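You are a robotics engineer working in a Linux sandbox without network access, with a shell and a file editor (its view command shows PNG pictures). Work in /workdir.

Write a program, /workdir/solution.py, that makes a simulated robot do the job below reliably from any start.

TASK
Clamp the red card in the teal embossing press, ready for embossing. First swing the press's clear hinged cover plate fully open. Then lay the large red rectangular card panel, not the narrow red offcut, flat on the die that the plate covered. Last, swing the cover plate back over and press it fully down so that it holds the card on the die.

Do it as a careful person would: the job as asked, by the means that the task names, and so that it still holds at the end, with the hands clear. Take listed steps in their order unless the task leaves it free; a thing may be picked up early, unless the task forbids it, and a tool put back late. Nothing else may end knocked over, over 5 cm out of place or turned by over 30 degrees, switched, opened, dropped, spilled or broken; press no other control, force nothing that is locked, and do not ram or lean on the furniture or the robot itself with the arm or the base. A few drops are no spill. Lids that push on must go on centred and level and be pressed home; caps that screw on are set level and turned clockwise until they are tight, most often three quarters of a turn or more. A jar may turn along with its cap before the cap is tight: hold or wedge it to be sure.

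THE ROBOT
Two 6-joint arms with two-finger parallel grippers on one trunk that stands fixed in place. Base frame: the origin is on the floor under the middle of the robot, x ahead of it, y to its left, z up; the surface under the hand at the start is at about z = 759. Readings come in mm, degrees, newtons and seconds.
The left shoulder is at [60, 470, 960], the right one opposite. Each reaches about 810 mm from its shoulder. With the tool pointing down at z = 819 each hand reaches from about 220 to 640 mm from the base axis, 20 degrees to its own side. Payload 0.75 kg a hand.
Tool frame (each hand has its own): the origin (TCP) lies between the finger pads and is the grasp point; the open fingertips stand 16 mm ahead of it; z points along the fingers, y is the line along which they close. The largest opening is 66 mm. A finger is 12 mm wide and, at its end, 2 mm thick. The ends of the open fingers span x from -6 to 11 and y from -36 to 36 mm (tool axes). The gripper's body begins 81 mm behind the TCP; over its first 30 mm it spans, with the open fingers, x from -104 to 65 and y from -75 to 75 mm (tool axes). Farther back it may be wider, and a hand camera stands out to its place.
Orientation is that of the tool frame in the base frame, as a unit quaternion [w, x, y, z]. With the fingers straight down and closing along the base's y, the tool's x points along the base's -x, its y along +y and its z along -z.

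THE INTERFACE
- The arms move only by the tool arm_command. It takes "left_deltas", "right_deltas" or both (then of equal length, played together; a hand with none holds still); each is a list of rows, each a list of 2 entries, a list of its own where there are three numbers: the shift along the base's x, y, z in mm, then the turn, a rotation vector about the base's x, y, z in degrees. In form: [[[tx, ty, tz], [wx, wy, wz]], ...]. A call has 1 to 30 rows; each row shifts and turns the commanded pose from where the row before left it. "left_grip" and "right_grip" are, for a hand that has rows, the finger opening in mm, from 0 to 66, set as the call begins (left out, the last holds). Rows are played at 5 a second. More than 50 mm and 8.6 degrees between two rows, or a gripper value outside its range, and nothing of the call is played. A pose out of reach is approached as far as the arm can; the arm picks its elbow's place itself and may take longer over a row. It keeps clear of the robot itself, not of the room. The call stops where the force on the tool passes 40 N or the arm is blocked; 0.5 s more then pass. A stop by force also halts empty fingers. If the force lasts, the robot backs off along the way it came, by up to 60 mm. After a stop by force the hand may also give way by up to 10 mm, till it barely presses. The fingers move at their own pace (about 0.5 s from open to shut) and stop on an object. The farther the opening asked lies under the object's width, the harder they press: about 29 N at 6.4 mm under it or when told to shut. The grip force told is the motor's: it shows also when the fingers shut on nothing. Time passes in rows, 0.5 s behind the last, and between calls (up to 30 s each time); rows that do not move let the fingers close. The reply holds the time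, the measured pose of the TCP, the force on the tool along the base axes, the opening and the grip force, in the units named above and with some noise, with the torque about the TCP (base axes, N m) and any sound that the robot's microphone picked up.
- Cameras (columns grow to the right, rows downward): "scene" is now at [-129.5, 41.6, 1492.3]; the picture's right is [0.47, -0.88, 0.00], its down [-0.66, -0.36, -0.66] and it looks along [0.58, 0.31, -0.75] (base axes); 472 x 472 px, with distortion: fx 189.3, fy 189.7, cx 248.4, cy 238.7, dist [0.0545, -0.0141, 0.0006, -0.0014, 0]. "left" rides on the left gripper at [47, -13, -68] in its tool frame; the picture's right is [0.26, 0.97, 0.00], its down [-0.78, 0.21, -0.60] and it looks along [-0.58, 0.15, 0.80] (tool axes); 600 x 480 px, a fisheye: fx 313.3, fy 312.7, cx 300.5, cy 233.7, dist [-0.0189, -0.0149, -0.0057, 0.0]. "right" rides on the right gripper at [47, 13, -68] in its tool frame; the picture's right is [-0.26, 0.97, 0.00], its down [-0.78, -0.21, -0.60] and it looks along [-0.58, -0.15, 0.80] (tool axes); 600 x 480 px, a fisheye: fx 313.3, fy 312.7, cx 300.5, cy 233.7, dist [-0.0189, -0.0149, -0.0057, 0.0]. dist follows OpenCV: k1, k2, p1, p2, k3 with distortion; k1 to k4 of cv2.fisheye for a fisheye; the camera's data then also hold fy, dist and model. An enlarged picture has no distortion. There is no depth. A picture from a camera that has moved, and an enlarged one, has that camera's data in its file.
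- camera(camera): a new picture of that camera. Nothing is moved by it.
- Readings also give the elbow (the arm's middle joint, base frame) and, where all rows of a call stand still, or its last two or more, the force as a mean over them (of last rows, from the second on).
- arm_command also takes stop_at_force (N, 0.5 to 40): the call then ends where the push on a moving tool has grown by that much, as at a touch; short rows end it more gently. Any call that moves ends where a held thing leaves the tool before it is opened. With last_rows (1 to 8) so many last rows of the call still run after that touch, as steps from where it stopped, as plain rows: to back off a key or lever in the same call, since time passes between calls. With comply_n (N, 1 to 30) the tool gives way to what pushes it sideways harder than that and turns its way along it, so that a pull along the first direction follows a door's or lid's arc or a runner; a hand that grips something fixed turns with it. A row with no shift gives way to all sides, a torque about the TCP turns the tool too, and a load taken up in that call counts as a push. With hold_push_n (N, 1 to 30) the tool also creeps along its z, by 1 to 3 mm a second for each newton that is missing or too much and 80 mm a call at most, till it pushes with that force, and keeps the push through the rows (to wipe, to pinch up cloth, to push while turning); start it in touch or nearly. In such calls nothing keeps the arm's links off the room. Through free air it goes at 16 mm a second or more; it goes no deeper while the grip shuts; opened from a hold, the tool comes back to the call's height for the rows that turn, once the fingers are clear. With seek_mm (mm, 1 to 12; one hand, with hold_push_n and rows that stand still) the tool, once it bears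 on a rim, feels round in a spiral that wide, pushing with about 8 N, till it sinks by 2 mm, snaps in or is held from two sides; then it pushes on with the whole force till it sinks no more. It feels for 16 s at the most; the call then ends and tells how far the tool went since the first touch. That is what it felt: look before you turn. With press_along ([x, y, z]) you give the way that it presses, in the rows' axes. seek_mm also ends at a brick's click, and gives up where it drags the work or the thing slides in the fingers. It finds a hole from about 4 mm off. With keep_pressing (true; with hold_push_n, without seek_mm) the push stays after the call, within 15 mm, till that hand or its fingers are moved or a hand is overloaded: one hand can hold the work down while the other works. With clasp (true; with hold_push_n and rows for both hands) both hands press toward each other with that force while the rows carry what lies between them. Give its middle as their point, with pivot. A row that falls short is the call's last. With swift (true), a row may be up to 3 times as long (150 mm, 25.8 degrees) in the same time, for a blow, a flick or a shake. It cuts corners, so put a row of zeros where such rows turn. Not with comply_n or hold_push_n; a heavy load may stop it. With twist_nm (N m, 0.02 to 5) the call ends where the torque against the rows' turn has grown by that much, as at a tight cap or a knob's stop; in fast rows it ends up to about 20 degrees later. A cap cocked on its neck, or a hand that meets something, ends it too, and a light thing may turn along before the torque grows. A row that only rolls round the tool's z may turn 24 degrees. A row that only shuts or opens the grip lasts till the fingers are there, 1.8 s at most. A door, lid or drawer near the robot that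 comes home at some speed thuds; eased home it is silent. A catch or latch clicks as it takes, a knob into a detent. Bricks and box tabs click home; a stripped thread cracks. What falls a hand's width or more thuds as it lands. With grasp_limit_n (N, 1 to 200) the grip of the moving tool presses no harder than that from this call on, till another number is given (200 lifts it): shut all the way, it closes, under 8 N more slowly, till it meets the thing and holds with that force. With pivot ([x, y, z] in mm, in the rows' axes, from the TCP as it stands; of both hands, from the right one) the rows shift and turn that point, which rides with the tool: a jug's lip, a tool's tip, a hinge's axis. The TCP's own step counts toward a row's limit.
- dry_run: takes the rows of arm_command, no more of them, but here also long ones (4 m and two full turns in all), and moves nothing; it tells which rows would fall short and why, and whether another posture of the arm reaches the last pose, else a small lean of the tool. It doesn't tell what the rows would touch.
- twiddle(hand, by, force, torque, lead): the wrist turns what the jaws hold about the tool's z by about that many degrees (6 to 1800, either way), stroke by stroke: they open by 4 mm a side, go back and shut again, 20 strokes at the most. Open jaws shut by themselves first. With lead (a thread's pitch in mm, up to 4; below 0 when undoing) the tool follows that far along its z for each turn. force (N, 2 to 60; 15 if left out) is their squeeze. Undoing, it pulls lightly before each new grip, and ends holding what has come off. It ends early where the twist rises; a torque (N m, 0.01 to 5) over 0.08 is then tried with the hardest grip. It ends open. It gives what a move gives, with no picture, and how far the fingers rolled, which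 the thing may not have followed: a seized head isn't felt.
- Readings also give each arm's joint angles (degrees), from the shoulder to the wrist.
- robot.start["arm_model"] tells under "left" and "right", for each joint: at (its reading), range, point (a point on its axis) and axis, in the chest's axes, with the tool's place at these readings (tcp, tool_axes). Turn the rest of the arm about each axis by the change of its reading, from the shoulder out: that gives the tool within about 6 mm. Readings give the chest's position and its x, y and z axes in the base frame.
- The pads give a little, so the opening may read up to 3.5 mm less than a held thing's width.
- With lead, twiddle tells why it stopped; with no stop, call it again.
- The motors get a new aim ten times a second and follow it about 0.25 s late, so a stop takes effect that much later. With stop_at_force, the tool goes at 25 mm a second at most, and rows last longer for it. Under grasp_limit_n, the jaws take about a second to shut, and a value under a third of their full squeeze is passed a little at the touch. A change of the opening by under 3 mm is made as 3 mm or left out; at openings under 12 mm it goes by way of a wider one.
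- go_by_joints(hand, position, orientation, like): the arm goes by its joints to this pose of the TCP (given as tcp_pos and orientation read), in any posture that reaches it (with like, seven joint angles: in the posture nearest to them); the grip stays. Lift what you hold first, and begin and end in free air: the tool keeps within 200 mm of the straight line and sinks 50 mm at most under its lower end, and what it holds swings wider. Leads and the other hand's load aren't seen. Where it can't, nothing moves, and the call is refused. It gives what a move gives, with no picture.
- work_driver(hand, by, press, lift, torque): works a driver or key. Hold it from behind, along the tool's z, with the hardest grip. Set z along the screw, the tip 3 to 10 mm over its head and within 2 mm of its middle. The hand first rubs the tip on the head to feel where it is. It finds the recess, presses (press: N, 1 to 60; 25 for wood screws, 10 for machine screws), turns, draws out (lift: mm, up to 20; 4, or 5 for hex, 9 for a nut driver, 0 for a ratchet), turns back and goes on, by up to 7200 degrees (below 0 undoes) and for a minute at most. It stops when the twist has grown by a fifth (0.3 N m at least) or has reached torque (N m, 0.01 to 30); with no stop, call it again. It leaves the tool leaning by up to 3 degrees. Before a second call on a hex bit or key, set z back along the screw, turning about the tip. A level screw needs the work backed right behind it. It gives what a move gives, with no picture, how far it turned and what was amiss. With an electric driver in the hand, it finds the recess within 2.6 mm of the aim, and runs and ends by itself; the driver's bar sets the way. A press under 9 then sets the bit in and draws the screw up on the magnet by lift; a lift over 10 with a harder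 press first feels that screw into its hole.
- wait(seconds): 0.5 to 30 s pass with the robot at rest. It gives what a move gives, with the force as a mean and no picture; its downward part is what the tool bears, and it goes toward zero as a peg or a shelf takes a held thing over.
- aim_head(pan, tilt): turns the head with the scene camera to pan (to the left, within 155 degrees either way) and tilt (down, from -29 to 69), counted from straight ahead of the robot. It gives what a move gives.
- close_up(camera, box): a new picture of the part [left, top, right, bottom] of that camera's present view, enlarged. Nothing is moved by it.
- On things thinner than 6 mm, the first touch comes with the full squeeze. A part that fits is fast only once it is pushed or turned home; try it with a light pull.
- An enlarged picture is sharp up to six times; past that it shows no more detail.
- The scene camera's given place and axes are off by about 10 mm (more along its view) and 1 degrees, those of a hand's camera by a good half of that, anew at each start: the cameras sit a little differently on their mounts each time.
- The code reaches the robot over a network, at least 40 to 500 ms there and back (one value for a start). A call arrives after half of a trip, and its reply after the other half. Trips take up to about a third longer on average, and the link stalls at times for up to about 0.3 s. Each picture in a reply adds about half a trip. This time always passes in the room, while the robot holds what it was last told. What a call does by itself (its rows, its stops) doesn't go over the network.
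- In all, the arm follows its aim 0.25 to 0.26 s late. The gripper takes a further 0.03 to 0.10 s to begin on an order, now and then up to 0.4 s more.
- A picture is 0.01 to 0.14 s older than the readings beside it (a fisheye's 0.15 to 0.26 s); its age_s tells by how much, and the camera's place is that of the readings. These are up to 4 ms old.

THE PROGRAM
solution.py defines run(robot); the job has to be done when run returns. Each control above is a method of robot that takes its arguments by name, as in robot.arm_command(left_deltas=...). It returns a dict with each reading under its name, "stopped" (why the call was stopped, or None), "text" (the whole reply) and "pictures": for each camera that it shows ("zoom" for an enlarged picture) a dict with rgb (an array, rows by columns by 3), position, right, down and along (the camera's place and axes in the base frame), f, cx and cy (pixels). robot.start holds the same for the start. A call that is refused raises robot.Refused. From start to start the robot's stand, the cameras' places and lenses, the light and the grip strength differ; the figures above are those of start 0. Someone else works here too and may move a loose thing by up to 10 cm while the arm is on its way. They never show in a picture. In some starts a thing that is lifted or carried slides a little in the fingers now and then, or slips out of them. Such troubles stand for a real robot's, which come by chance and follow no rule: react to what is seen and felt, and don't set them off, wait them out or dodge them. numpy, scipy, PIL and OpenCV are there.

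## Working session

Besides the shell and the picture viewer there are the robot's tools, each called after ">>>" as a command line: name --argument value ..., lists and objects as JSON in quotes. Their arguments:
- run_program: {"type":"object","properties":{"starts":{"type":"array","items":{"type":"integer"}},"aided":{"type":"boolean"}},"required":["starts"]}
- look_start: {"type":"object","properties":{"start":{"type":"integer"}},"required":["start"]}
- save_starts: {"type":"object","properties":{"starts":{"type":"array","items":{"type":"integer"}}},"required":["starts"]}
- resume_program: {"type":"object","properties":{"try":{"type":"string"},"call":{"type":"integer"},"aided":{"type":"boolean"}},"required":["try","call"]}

Start 0 reads:
time_s: 0.0
left_tcp_pos: [332.4, 253.9, 1109.9]
left_orientation: [-0.003, 0.001, 1.0, 0.003]
left_wrist_force: [0.4, -0.3, 1.0]
left_ft_torque: [0.04, 0.02, -0.01]
left_opening: 66.1
left_grip_force: 0.1
left_joint angles: [38.4, -1.2, 0.0, 82.0, 0.0, 99.8, 38.3]
left_elbow: [101.8, 436.9, 1260.9]
right_tcp_pos: [349.8, -52.4, 1009.2]
right_orientation: [-0.003, 0.0, 1.0, -0.006]
right_wrist_force: [-0.7, -1.0, -0.1]
right_ft_torque: [0.05, -0.01, -0.01]
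right_opening: 66.1
right_grip_force: 0.0
right_joint angles: [55.2, 32.8, 0.0, 51.6, 0.0, 96.4, 55.2]
right_elbow: [180.9, -294.9, 1180.0]
chest position: [-0.0, 0.1, 960.0]
chest axes: [[1.0, -0.0002, 0.0], [0.0002, 1.0, 0.0], [0.0, 0.0, 1.0]]
head pan, tilt: [28.2, 48.9]
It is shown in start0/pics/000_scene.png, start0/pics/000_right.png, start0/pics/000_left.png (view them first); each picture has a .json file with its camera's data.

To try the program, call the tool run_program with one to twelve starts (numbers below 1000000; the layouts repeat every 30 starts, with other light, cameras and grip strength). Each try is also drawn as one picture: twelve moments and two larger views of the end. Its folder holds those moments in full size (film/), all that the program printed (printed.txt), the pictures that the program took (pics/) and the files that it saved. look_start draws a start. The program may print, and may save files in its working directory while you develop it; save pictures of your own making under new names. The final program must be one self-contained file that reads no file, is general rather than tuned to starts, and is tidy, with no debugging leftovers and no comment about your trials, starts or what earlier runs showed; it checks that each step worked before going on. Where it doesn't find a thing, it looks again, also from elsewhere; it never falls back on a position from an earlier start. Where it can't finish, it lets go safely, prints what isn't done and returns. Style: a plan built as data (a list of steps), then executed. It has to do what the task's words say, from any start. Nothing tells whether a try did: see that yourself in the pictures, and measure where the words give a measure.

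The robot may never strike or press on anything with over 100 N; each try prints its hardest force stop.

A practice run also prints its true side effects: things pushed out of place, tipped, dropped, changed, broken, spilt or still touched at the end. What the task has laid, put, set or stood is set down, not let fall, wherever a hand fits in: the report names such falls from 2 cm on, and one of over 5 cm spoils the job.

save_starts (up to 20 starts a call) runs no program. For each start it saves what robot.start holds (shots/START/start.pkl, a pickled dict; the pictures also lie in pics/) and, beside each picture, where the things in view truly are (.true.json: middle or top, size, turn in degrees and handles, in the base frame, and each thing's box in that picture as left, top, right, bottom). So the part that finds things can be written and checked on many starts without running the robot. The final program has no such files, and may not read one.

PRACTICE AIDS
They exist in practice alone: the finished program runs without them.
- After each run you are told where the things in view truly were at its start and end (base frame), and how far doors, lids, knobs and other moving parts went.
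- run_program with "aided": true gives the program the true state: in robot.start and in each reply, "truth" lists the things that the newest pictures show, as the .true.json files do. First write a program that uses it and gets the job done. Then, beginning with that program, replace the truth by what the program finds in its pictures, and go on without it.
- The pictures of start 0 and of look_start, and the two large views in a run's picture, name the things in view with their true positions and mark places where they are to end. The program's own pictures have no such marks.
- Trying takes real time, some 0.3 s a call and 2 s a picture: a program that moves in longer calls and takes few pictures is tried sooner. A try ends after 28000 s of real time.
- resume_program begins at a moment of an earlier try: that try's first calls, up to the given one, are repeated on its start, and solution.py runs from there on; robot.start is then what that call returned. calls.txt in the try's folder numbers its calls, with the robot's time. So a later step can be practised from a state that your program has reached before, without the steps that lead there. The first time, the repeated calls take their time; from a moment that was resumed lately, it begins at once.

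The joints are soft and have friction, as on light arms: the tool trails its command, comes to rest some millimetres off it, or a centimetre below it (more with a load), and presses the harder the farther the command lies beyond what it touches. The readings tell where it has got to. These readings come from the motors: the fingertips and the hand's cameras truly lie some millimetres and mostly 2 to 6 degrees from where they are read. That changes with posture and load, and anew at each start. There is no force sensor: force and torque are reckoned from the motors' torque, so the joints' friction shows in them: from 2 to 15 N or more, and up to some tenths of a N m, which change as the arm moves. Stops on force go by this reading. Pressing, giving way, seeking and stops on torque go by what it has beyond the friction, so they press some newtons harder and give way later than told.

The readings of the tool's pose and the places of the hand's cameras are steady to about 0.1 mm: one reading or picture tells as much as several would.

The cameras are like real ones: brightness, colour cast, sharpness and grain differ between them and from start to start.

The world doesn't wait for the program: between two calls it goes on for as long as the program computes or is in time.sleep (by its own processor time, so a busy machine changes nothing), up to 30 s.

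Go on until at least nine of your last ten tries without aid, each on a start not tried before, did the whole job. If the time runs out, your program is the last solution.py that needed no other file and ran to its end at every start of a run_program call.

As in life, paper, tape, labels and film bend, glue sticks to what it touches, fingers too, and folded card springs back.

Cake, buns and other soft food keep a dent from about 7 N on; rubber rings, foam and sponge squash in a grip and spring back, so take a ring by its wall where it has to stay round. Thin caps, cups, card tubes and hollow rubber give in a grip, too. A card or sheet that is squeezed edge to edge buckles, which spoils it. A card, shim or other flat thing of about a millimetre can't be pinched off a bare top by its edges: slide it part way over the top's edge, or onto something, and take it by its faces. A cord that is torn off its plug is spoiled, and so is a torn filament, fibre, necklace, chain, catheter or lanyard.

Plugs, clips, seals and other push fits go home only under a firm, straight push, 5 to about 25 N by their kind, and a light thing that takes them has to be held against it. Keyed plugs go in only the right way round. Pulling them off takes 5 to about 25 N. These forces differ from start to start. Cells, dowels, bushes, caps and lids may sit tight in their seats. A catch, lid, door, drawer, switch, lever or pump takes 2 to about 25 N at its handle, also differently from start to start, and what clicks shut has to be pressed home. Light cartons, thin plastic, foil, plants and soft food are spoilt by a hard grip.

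```bash
cd /workdir; ls -laR . | head -50; cat start0/pics/*.json; nproc; python3 -V; pip list 2>/dev/null | head -50
```

```text
.:
total 16
drwxr-xr-x  4 agent agent 4096 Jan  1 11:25 .
drwxr-xr-x 22 root  root  4096 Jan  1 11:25 ..
drwxr-xr-x  2 agent agent 4096 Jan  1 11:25 pics
drwxr-xr-x  3 agent agent 4096 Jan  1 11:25 start0

./pics:
total 8
drwxr-xr-x 2 agent agent 4096 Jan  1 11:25 .
drwxr-xr-x 4 agent agent 4096 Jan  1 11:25 ..

./start0:
total 12
drwxr-xr-x 3 agent agent 4096 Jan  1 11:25 .
drwxr-xr-x 4 agent agent 4096 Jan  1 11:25 ..
drwxr-xr-x 2 agent agent 4096 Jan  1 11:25 pics

./start0/pics:
total 1104
drwxr-xr-x 2 agent agent   4096 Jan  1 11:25 .
drwxr-xr-x 3 agent agent   4096 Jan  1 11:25 ..
-rw-r--r-- 1 agent agent    271 Jan  1  1970 000_left.json
-rw-r--r-- 1 agent agent 430708 Jan  1  1970 000_left.png
-rw-r--r-- 1 agent agent    273 Jan  1  1970 000_right.json
-rw-r--r-- 1 agent agent 399573 Jan  1  1970 000_right.png
-rw-r--r-- 1 agent agent    275 Jan  1  1970 000_scene.json
-rw-r--r-- 1 agent agent 273795 Jan  1  1970 000_scene.png
{"position": [285.0, 240.8, 1177.3], "right": [-0.2546, 0.9671, 0.0079], "down": [0.7791, 0.2004, 0.5939], "along": [0.5727, 0.1573, -0.8045], "f": 313.3, "cx": 300.5, "cy": 233.7, "fy": 312.7, "dist": [-0.0189, -0.0149, -0.0057, 0.0], "model": "fisheye", "age_s": 0.203}{"position": [303.2, -39.6, 1076.9], "right": [0.2552, 0.9668, -0.0132], "down": [0.7799, -0.1978, 0.5939], "along": [0.5715, -0.1619, -0.8044], "f": 313.3, "cx": 300.5, "cy": 233.7, "fy": 312.7, "dist": [-0.0189, -0.0149, -0.0057, 0.0], "model": "fisheye", "age_s": 0.159}{"position": [-129.5, 41.6, 1492.3], "right": [0.4719, -0.8817, 0.0], "down": [-0.6639, -0.3554, -0.6579], "along": [0.5801, 0.3105, -0.7531], "f": 189.3, "cx": 248.4, "cy": 238.7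, "fy": 189.7, "dist": [0.0545, -0.0141, 0.0006, -0.0014, 0], "model": "radial", "age_s": 0.049}2
Python 3.13.15
```

View /workdir/start0/pics/000_scene.png

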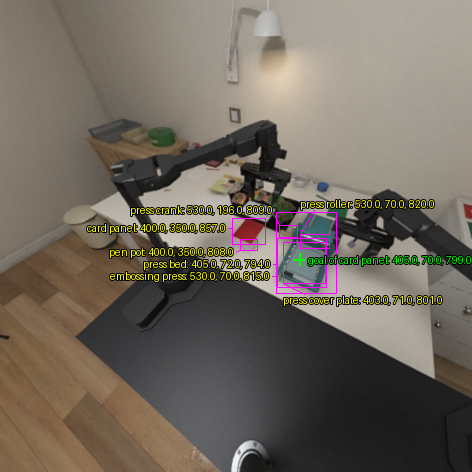

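View /workdir/start0/pics/000_right.png

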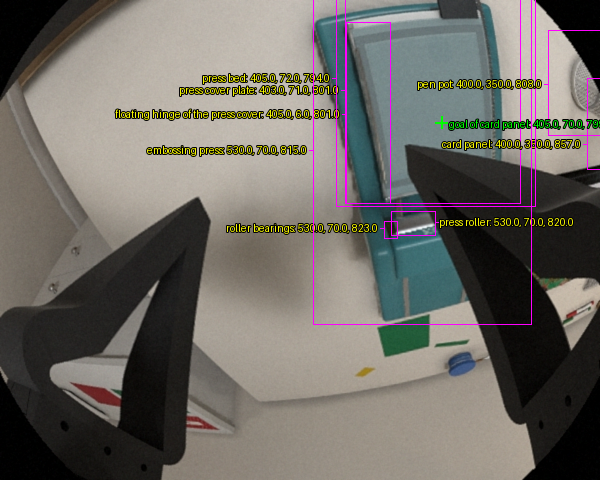

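View /workdir/start0/pics/000_left.png

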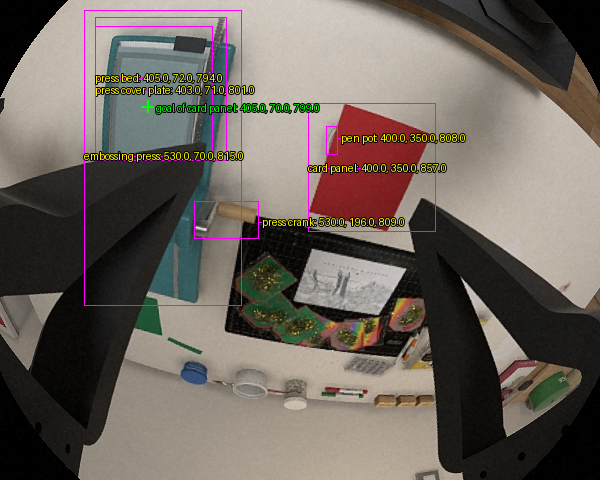

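>>> save_starts --starts '[0,1,2,3,4,5,6,7,8,9,10,11,12,13,14,15,16,17,18,19]'

```text
shots/0: start.pkl, pics/000_scene.true.json, pics/000_right.true.json, pics/000_left.true.json
shots/1: start.pkl, pics/000_scene.true.json, pics/000_right.true.json, pics/000_left.true.json
shots/2: start.pkl, pics/000_scene.true.json, pics/000_right.true.json, pics/000_left.true.json
shots/3: start.pkl, pics/000_scene.true.json, pics/000_right.true.json, pics/000_left.true.json
shots/4: start.pkl, pics/000_scene.true.json, pics/000_right.true.json, pics/000_left.true.json
shots/5: start.pkl, pics/000_scene.true.json, pics/000_right.true.json, pics/000_left.true.json
shots/6: start.pkl, pics/000_scene.true.json, pics/000_right.true.json, pics/000_left.true.json
shots/7: start.pkl, pics/000_scene.true.json, pics/000_right.true.json, pics/000_left.true.json
shots/8: start.pkl, pics/000_scene.true.json, pics/000_right.true.json, pics/000_left.true.json
shots/9: start.pkl, pics/000_scene.true.json, pics/000_right.true.json, pics/000_left.true.json
shots/10: start.pkl, pics/000_scene.true.json, pics/000_right.true.json, pics/000_left.true.json
shots/11: start.pkl, pics/000_scene.true.json, pics/000_right.true.json, pics/000_left.true.json
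shots/12: start.pkl, pics/000_scene.true.json, pics/000_right.true.json, pics/000_left.true.json
shots/13: start.pkl, pics/000_scene.true.json, pics/000_right.true.json, pics/000_left.true.json
shots/14: start.pkl, pics/000_scene.true.json, pics/000_right.true.json, pics/000_left.true.json
shots/15: start.pkl, pics/000_scene.true.json, pics/000_right.true.json, pics/000_left.true.json
shots/16: start.pkl, pics/000_scene.true.json, pics/000_right.true.json, pics/000_left.true.json
shots/17: start.pkl, pics/000_scene.true.json, pics/000_right.true.json, pics/000_left.true.json
shots/18: start.pkl, pics/000_scene.true.json, pics/000_right.true.json, pics/000_left.true.json
shots/19: start.pkl, pics/000_scene.true.json, pics/000_right.true.json, pics/000_left.true.json
```

>>> look_start --start 1

```text
time_s: 0.0
left_tcp_pos: [323.8, 143.1, 1043.6]
left_orientation: [-0.004, 0.0, 1.0, 0.005]
left_wrist_force: [0.6, 1.0, -0.6]
left_ft_torque: [0.02, 0.0, -0.03]
left_opening: 65.9
left_grip_force: 0.2
left_joint angles: [51.0, 12.4, 0.0, 77.0, 0.1, 91.4, 51.0]
left_elbow: [137.0, 375.1, 1240.2]
right_tcp_pos: [335.7, -111.6, 1010.9]
right_orientation: [-0.003, -0.002, 1.0, -0.004]
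right_wrist_force: [0.2, 0.9, 0.2]
right_ft_torque: [-0.02, 0.01, -0.01]
right_opening: 65.9
right_grip_force: 0.0
right_joint angles: [52.4, 19.2, 0.0, 73.4, 0.0, 88.1, 52.2]
right_elbow: [154.1, -347.0, 1223.8]
chest position: [0.1, -0.2, 960.0]
chest axes: [[1.0, 0.0, 0.0], [0.0, 1.0, 0.0], [0.0, 0.0, 1.0]]
head pan, tilt: [10.3, 44.3]
pictures: runs/002_start1/pics/000_scene.png, runs/002_start1/pics/000_right.png, runs/002_start1/pics/000_left.png
```

```bash
cd /workdir; ls shots/0 shots/0/pics; cat shots/0/pics/000_scene.true.json; echo; cat shots/0/pics/000_left.true.json; python3 -c "
import pickle
d=pickle.load(open('shots/0/start.pkl','rb'))
for k,v in d.items():
    if k=='pictures':
        for c,p in v.items(): print(c,{a:(b if a!='rgb' else b.shape) for a,b in p.items()})
    else: print(k,repr(v))
"
```

```text
shots/0:
pics
start.pkl

shots/0/pics:
000_left.json
000_left.png
000_left.true.json
000_right.json
000_right.png
000_right.true.json
000_scene.json
000_scene.png
000_scene.true.json
{"time_s": 0.0, "things": [{"name": "press cover plate", "centre": [403.0, 71.0, 801.0], "handles": [[305.0, 110.0, 802.0]], "moves": "turns", "axis": [1.0, 0.0, 0.0], "pivot": [405.0, 6.0, 802.0], "now": -0.0, "shut_open": [0.0, 108.0], "box": [283, 242, 325, 283]}, {"name": "card panel", "centre": [400.0, 350.0, 857.0], "size": [102.0, 133.0, 0.0], "yaw": -90.0, "tilt": 0, "foot_top_z": [857.0, 857.0], "box": [232, 218, 265, 244]}, {"name": "die of the embossing press", "top": [405.0, 70.0, 799.0], "size": [112.0, 144.0], "yaw": -90.0}, {"name": "floating hinge of the press cover", "centre": [405.0, 6.0, 801.0], "moves": "slides", "axis": [0.0, 0.0, 1.0], "now": -0.3, "shut_open": [0.0, 1.0]}, {"name": "press bed", "centre": [405.0, 72.0, 794.0], "moves": "slides",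 "axis": [1.0, 0.0, 0.0], "now": 0.0, "shut_open": [0.0, 250.0], "box": [277, 238, 326, 287]}, {"name": "roller bearings", "centre": [530.0, 70.0, 823.0], "moves": "slides", "axis": [0.0, 0.0, 1.0], "now": -0.0, "shut_open": [0.0, 3.0]}, {"name": "press roller", "centre": [530.0, 70.0, 820.0], "moves": "turns", "axis": [0.0, -1.0, 0.0], "pivot": [530.0, 70.0, 820.0], "now": -0.0, "shut_open": [0.0, 360.0], "box": [300, 234, 329, 248]}, {"name": "embossing press", "centre": [530.0, 70.0, 815.0], "size": [192.0, 456.0, 112.0], "yaw": -90.0, "tilt": 0, "foot_top_z": [759.0, 871.0], "box": [276, 212, 336, 293]}, {"name": "pen pot", "centre": [400.0, 350.0, 808.0], "size": [80.0, 80.0, 98.0], "yaw": -90.0, "tilt": 0, "foot_top_z": [759.0, 857.0], "box": [240, 239, 257, 250]}, {"name": "press crank", "centre": [530.0, 196.0, 809.0], "handles": [[530.0, 213.0, 791.0]], "moves": "turns", "axis": [0.0, 1.0, 0.0], "pivot": [530.0, 167.0, 849.0], "now": 0.0, "shut_open": [0.0, 1800.0], "box": [279, 225, 297, 237]}]}
{"time_s": 0.0, "things": [{"name": "press cover plate", "centre": [403.0, 71.0, 801.0], "handles": [[305.0, 110.0, 802.0]], "moves": "turns", "axis": [1.0, 0.0, 0.0], "pivot": [405.0, 6.0, 802.0], "now": -0.0, "shut_open": [0.0, 108.0], "box": [95, 26, 212, 160]}, {"name": "card panel", "centre": [400.0, 350.0, 857.0], "size": [102.0, 133.0, 0.0], "yaw": -90.0, "tilt": 0, "foot_top_z": [857.0, 857.0], "box": [308, 103, 435, 231]}, {"name": "die of the embossing press", "top": [405.0, 70.0, 799.0], "size": [112.0, 144.0], "yaw": -90.0}, {"name": "floating hinge of the press cover", "centre": [405.0, 6.0, 801.0], "moves": "slides", "axis": [0.0, 0.0, 1.0], "now": -0.3, "shut_open": [0.0, 1.0]}, {"name": "press bed", "centre": [405.0, 72.0, 794.0], "moves": "slides", "axis":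 [1.0, 0.0, 0.0], "now": 0.0, "shut_open": [0.0, 250.0], "box": [95, 17, 226, 160]}, {"name": "roller bearings", "centre": [530.0, 70.0, 823.0], "moves": "slides", "axis": [0.0, 0.0, 1.0], "now": -0.0, "shut_open": [0.0, 3.0]}, {"name": "press roller", "centre": [530.0, 70.0, 820.0], "moves": "turns", "axis": [0.0, -1.0, 0.0], "pivot": [530.0, 70.0, 820.0], "now": -0.0, "shut_open": [0.0, 360.0]}, {"name": "embossing press", "centre": [530.0, 70.0, 815.0], "size": [192.0, 456.0, 112.0], "yaw": -90.0, "tilt": 0, "foot_top_z": [759.0, 871.0], "box": [84, 10, 241, 305]}, {"name": "pen pot", "centre": [400.0, 350.0, 808.0], "size": [80.0, 80.0, 98.0], "yaw": -90.0, "tilt": 0, "foot_top_z": [759.0, 857.0], "box": [326, 126, 337, 154]}, {"name": "press crank", "centre": [530.0, 196.0, 809.0], "handles": [[530.0, 213.0, 791.0]], "moves": "turns", "axis": [0.0, 1.0, 0.0], "pivot": [530.0, 167.0, 849.0], "now": 0.0, "shut_open": [0.0, 1800.0], "box": [194, 201, 258, 238]}]}stopped None
text 'time_s: 0.0\nleft_tcp_pos: [332.4, 253.9, 1109.9]\nleft_orientation: [-0.003, 0.001, 1.0, 0.003]\nleft_wrist_force: [0.4, -0.3, 1.0]\nleft_ft_torque: [0.04, 0.02, -0.01]\nleft_opening: 66.1\nleft_grip_force: 0.1\nleft_joint angles: [38.4, -1.2, 0.0, 82.0, 0.0, 99.8, 38.3]\nleft_elbow: [101.8, 436.9, 1260.9]\nright_tcp_pos: [349.8, -52.4, 1009.2]\nright_orientation: [-0.003, 0.0, 1.0, -0.006]\nright_wrist_force: [-0.7, -1.0, -0.1]\nright_ft_torque: [0.05, -0.01, -0.01]\nright_opening: 66.1\nright_grip_force: 0.0\nright_joint angles: [55.2, 32.8, 0.0, 51.6, 0.0, 96.4, 55.2]\nright_elbow: [180.9, -294.9, 1180.0]\nchest position: [-0.0, 0.1, 960.0]\nchest axes: [[1.0, -0.0002, 0.0], [0.0002, 1.0, 0.0], [0.0, 0.0, 1.0]]\nhead pan, tilt: [28.2, 48.9]'
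time_s 0.0
left_tcp_pos [332.4, 253.9, 1109.9]
left_orientation [-0.003, 0.001, 1.0, 0.003]
left_wrist_force [0.4, -0.3, 1.0]
left_ft_torque [0.04, 0.02, -0.01]
left_opening 66.1
left_grip_force 0.1
left_joint angles [38.4, -1.2, 0.0, 82.0, 0.0, 99.8, 38.3]
left_elbow [101.8, 436.9, 1260.9]
right_tcp_pos [349.8, -52.4, 1009.2]
right_orientation [-0.003, 0.0, 1.0, -0.006]
right_wrist_force [-0.7, -1.0, -0.1]
right_ft_torque [0.05, -0.01, -0.01]
right_opening 66.1
right_grip_force 0.0
right_joint angles [55.2, 32.8, 0.0, 51.6, 0.0, 96.4, 55.2]
right_elbow [180.9, -294.9, 1180.0]
chest position [-0.0, 0.1, 960.0]
chest axes [[1.0, -0.0002, 0.0], [0.0002, 1.0, 0.0], [0.0, 0.0, 1.0]]
head pan, tilt [28.2, 48.9]
scene {'position': array([-129.5,   41.6, 1492.3]), 'right': array([ 0.4719, -0.8817,  0.    ]), 'down': array([-0.6639, -0.3554, -0.6579]), 'along': array([ 0.5801,  0.3105, -0.7531]), 'f': 189.3, 'cx': 248.4, 'cy': 238.7, 'fy': 189.7, 'dist': array([ 0.0545, -0.0141,  0.0006, -0.0014,  0.    ]), 'model': 'radial', 'age_s': 0.049, 'rgb': (472, 472, 3)}
right {'position': array([ 303.2,  -39.6, 1076.9]), 'right': array([ 0.2552,  0.9668, -0.0132]), 'down': array([ 0.7799, -0.1978,  0.5939]), 'along': array([ 0.5715, -0.1619, -0.8044]), 'f': 313.3, 'cx': 300.5, 'cy': 233.7, 'fy': 312.7, 'dist': array([-0.0189, -0.0149, -0.0057,  0.    ]), 'model': 'fisheye', 'age_s': 0.159, 'rgb': (480, 600, 3)}
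left {'position': array([ 285. ,  240.8, 1177.3]), 'right': array([-0.2546,  0.9671,  0.0079]), 'down': array([0.7791, 0.2004, 0.5939]), 'along': array([ 0.5727,  0.1573, -0.8045]), 'f': 313.3, 'cx': 300.5, 'cy': 233.7, 'fy': 312.7, 'dist': array([-0.0189, -0.0149, -0.0057,  0.    ]), 'model': 'fisheye', 'age_s': 0.203, 'rgb': (480, 600, 3)}
arm_model {'left': {'at': [38.43, -1.22, 0.0, 81.95, -0.04, 99.8, 38.28], 'range': [[-175.0, 175.0], [-104.0, 70.0], [0.0, 0.0], [2.0, 178.0], [-175.0, 175.0], [-105.0, 126.0], [-175.0, 175.0]], 'point': [[60.0, 470.0, -48.0], [60.0, 470.0, 0.0], [60.0, 470.0, 0.0], [101.6, 437.0, 301.2], [256.3, 314.3, 333.4], [333.6, 252.9, 349.5], [332.8, 253.6, 244.8]], 'axis': [[0.0, 0.0, -1.0], [0.6216, 0.7833, 0.0], [0.0, 0.0, 0.0], [0.6216, 0.7833, 0.0], [-0.7731, 0.6135, -0.161], [0.6215, 0.7834, 0.0006], [0.0069, -0.0062, 1.0]], 'slides': [False, False, False, False, False, False, False], 'tcp': [332.3, 254.1, 149.8], 'tool_axes': [[-1.0, 0.0018, 0.0061], [0.0018, 1.0, 0.0062], [-0.0061, 0.0062, -1.0]]}, 'right': {'at': [55.24, 32.84, 0.0, 51.6, 0.01, 96.41, 55.17], 'range': [[-175.0, 175.0], [-104.0, 70.0], [0.0, 0.0], [2.0, 178.0], [-175.0, 175.0], [-105.0, 126.0], [-175.0, 175.0]], 'point': [[60.0, -470.0, -48.1], [60.0, -470.0, 0.0], [60.0, -470.0, 0.0], [181.3, -295.2, 219.8], [294.8, -131.7, 239.1], [351.5, -49.9, 248.8], [350.6, -51.2, 144.1]], 'axis': [[0.0, 0.0, 1.0], [-0.8216, 0.5701, 0.0], [0.0, 0.0, 0.0], [-0.8216, 0.5701, 0.0], [0.5674, 0.8177, 0.0969], [-0.8216, 0.5701, 0.0002], [-0.0086, -0.0122, -0.9999]], 'slides': [False, False, False, False, False, False, False], 'tcp': [349.9, -52.3, 49.1], 'tool_axes': [[-1.0, -0.0004, 0.0078], [-0.0005, 0.9999, -0.0122], [-0.0078, -0.0122, -0.9999]]}}
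```

>>> save_starts --starts '[20,21,22,23,24,25,26,27,28,29]'

```text
shots/20: start.pkl, pics/000_scene.true.json, pics/000_right.true.json, pics/000_left.true.json
shots/21: start.pkl, pics/000_scene.true.json, pics/000_right.true.json, pics/000_left.true.json
shots/22: start.pkl, pics/000_scene.true.json, pics/000_right.true.json, pics/000_left.true.json
shots/23: start.pkl, pics/000_scene.true.json, pics/000_right.true.json, pics/000_left.true.json
shots/24: start.pkl, pics/000_scene.true.json, pics/000_right.true.json, pics/000_left.true.json
shots/25: start.pkl, pics/000_scene.true.json, pics/000_right.true.json, pics/000_left.true.json
shots/26: start.pkl, pics/000_scene.true.json, pics/000_right.true.json, pics/000_left.true.json
shots/27: start.pkl, pics/000_scene.true.json, pics/000_right.true.json, pics/000_left.true.json
shots/28: start.pkl, pics/000_scene.true.json, pics/000_right.true.json, pics/000_left.true.json
shots/29: start.pkl, pics/000_scene.true.json, pics/000_right.true.json, pics/000_left.true.json
```

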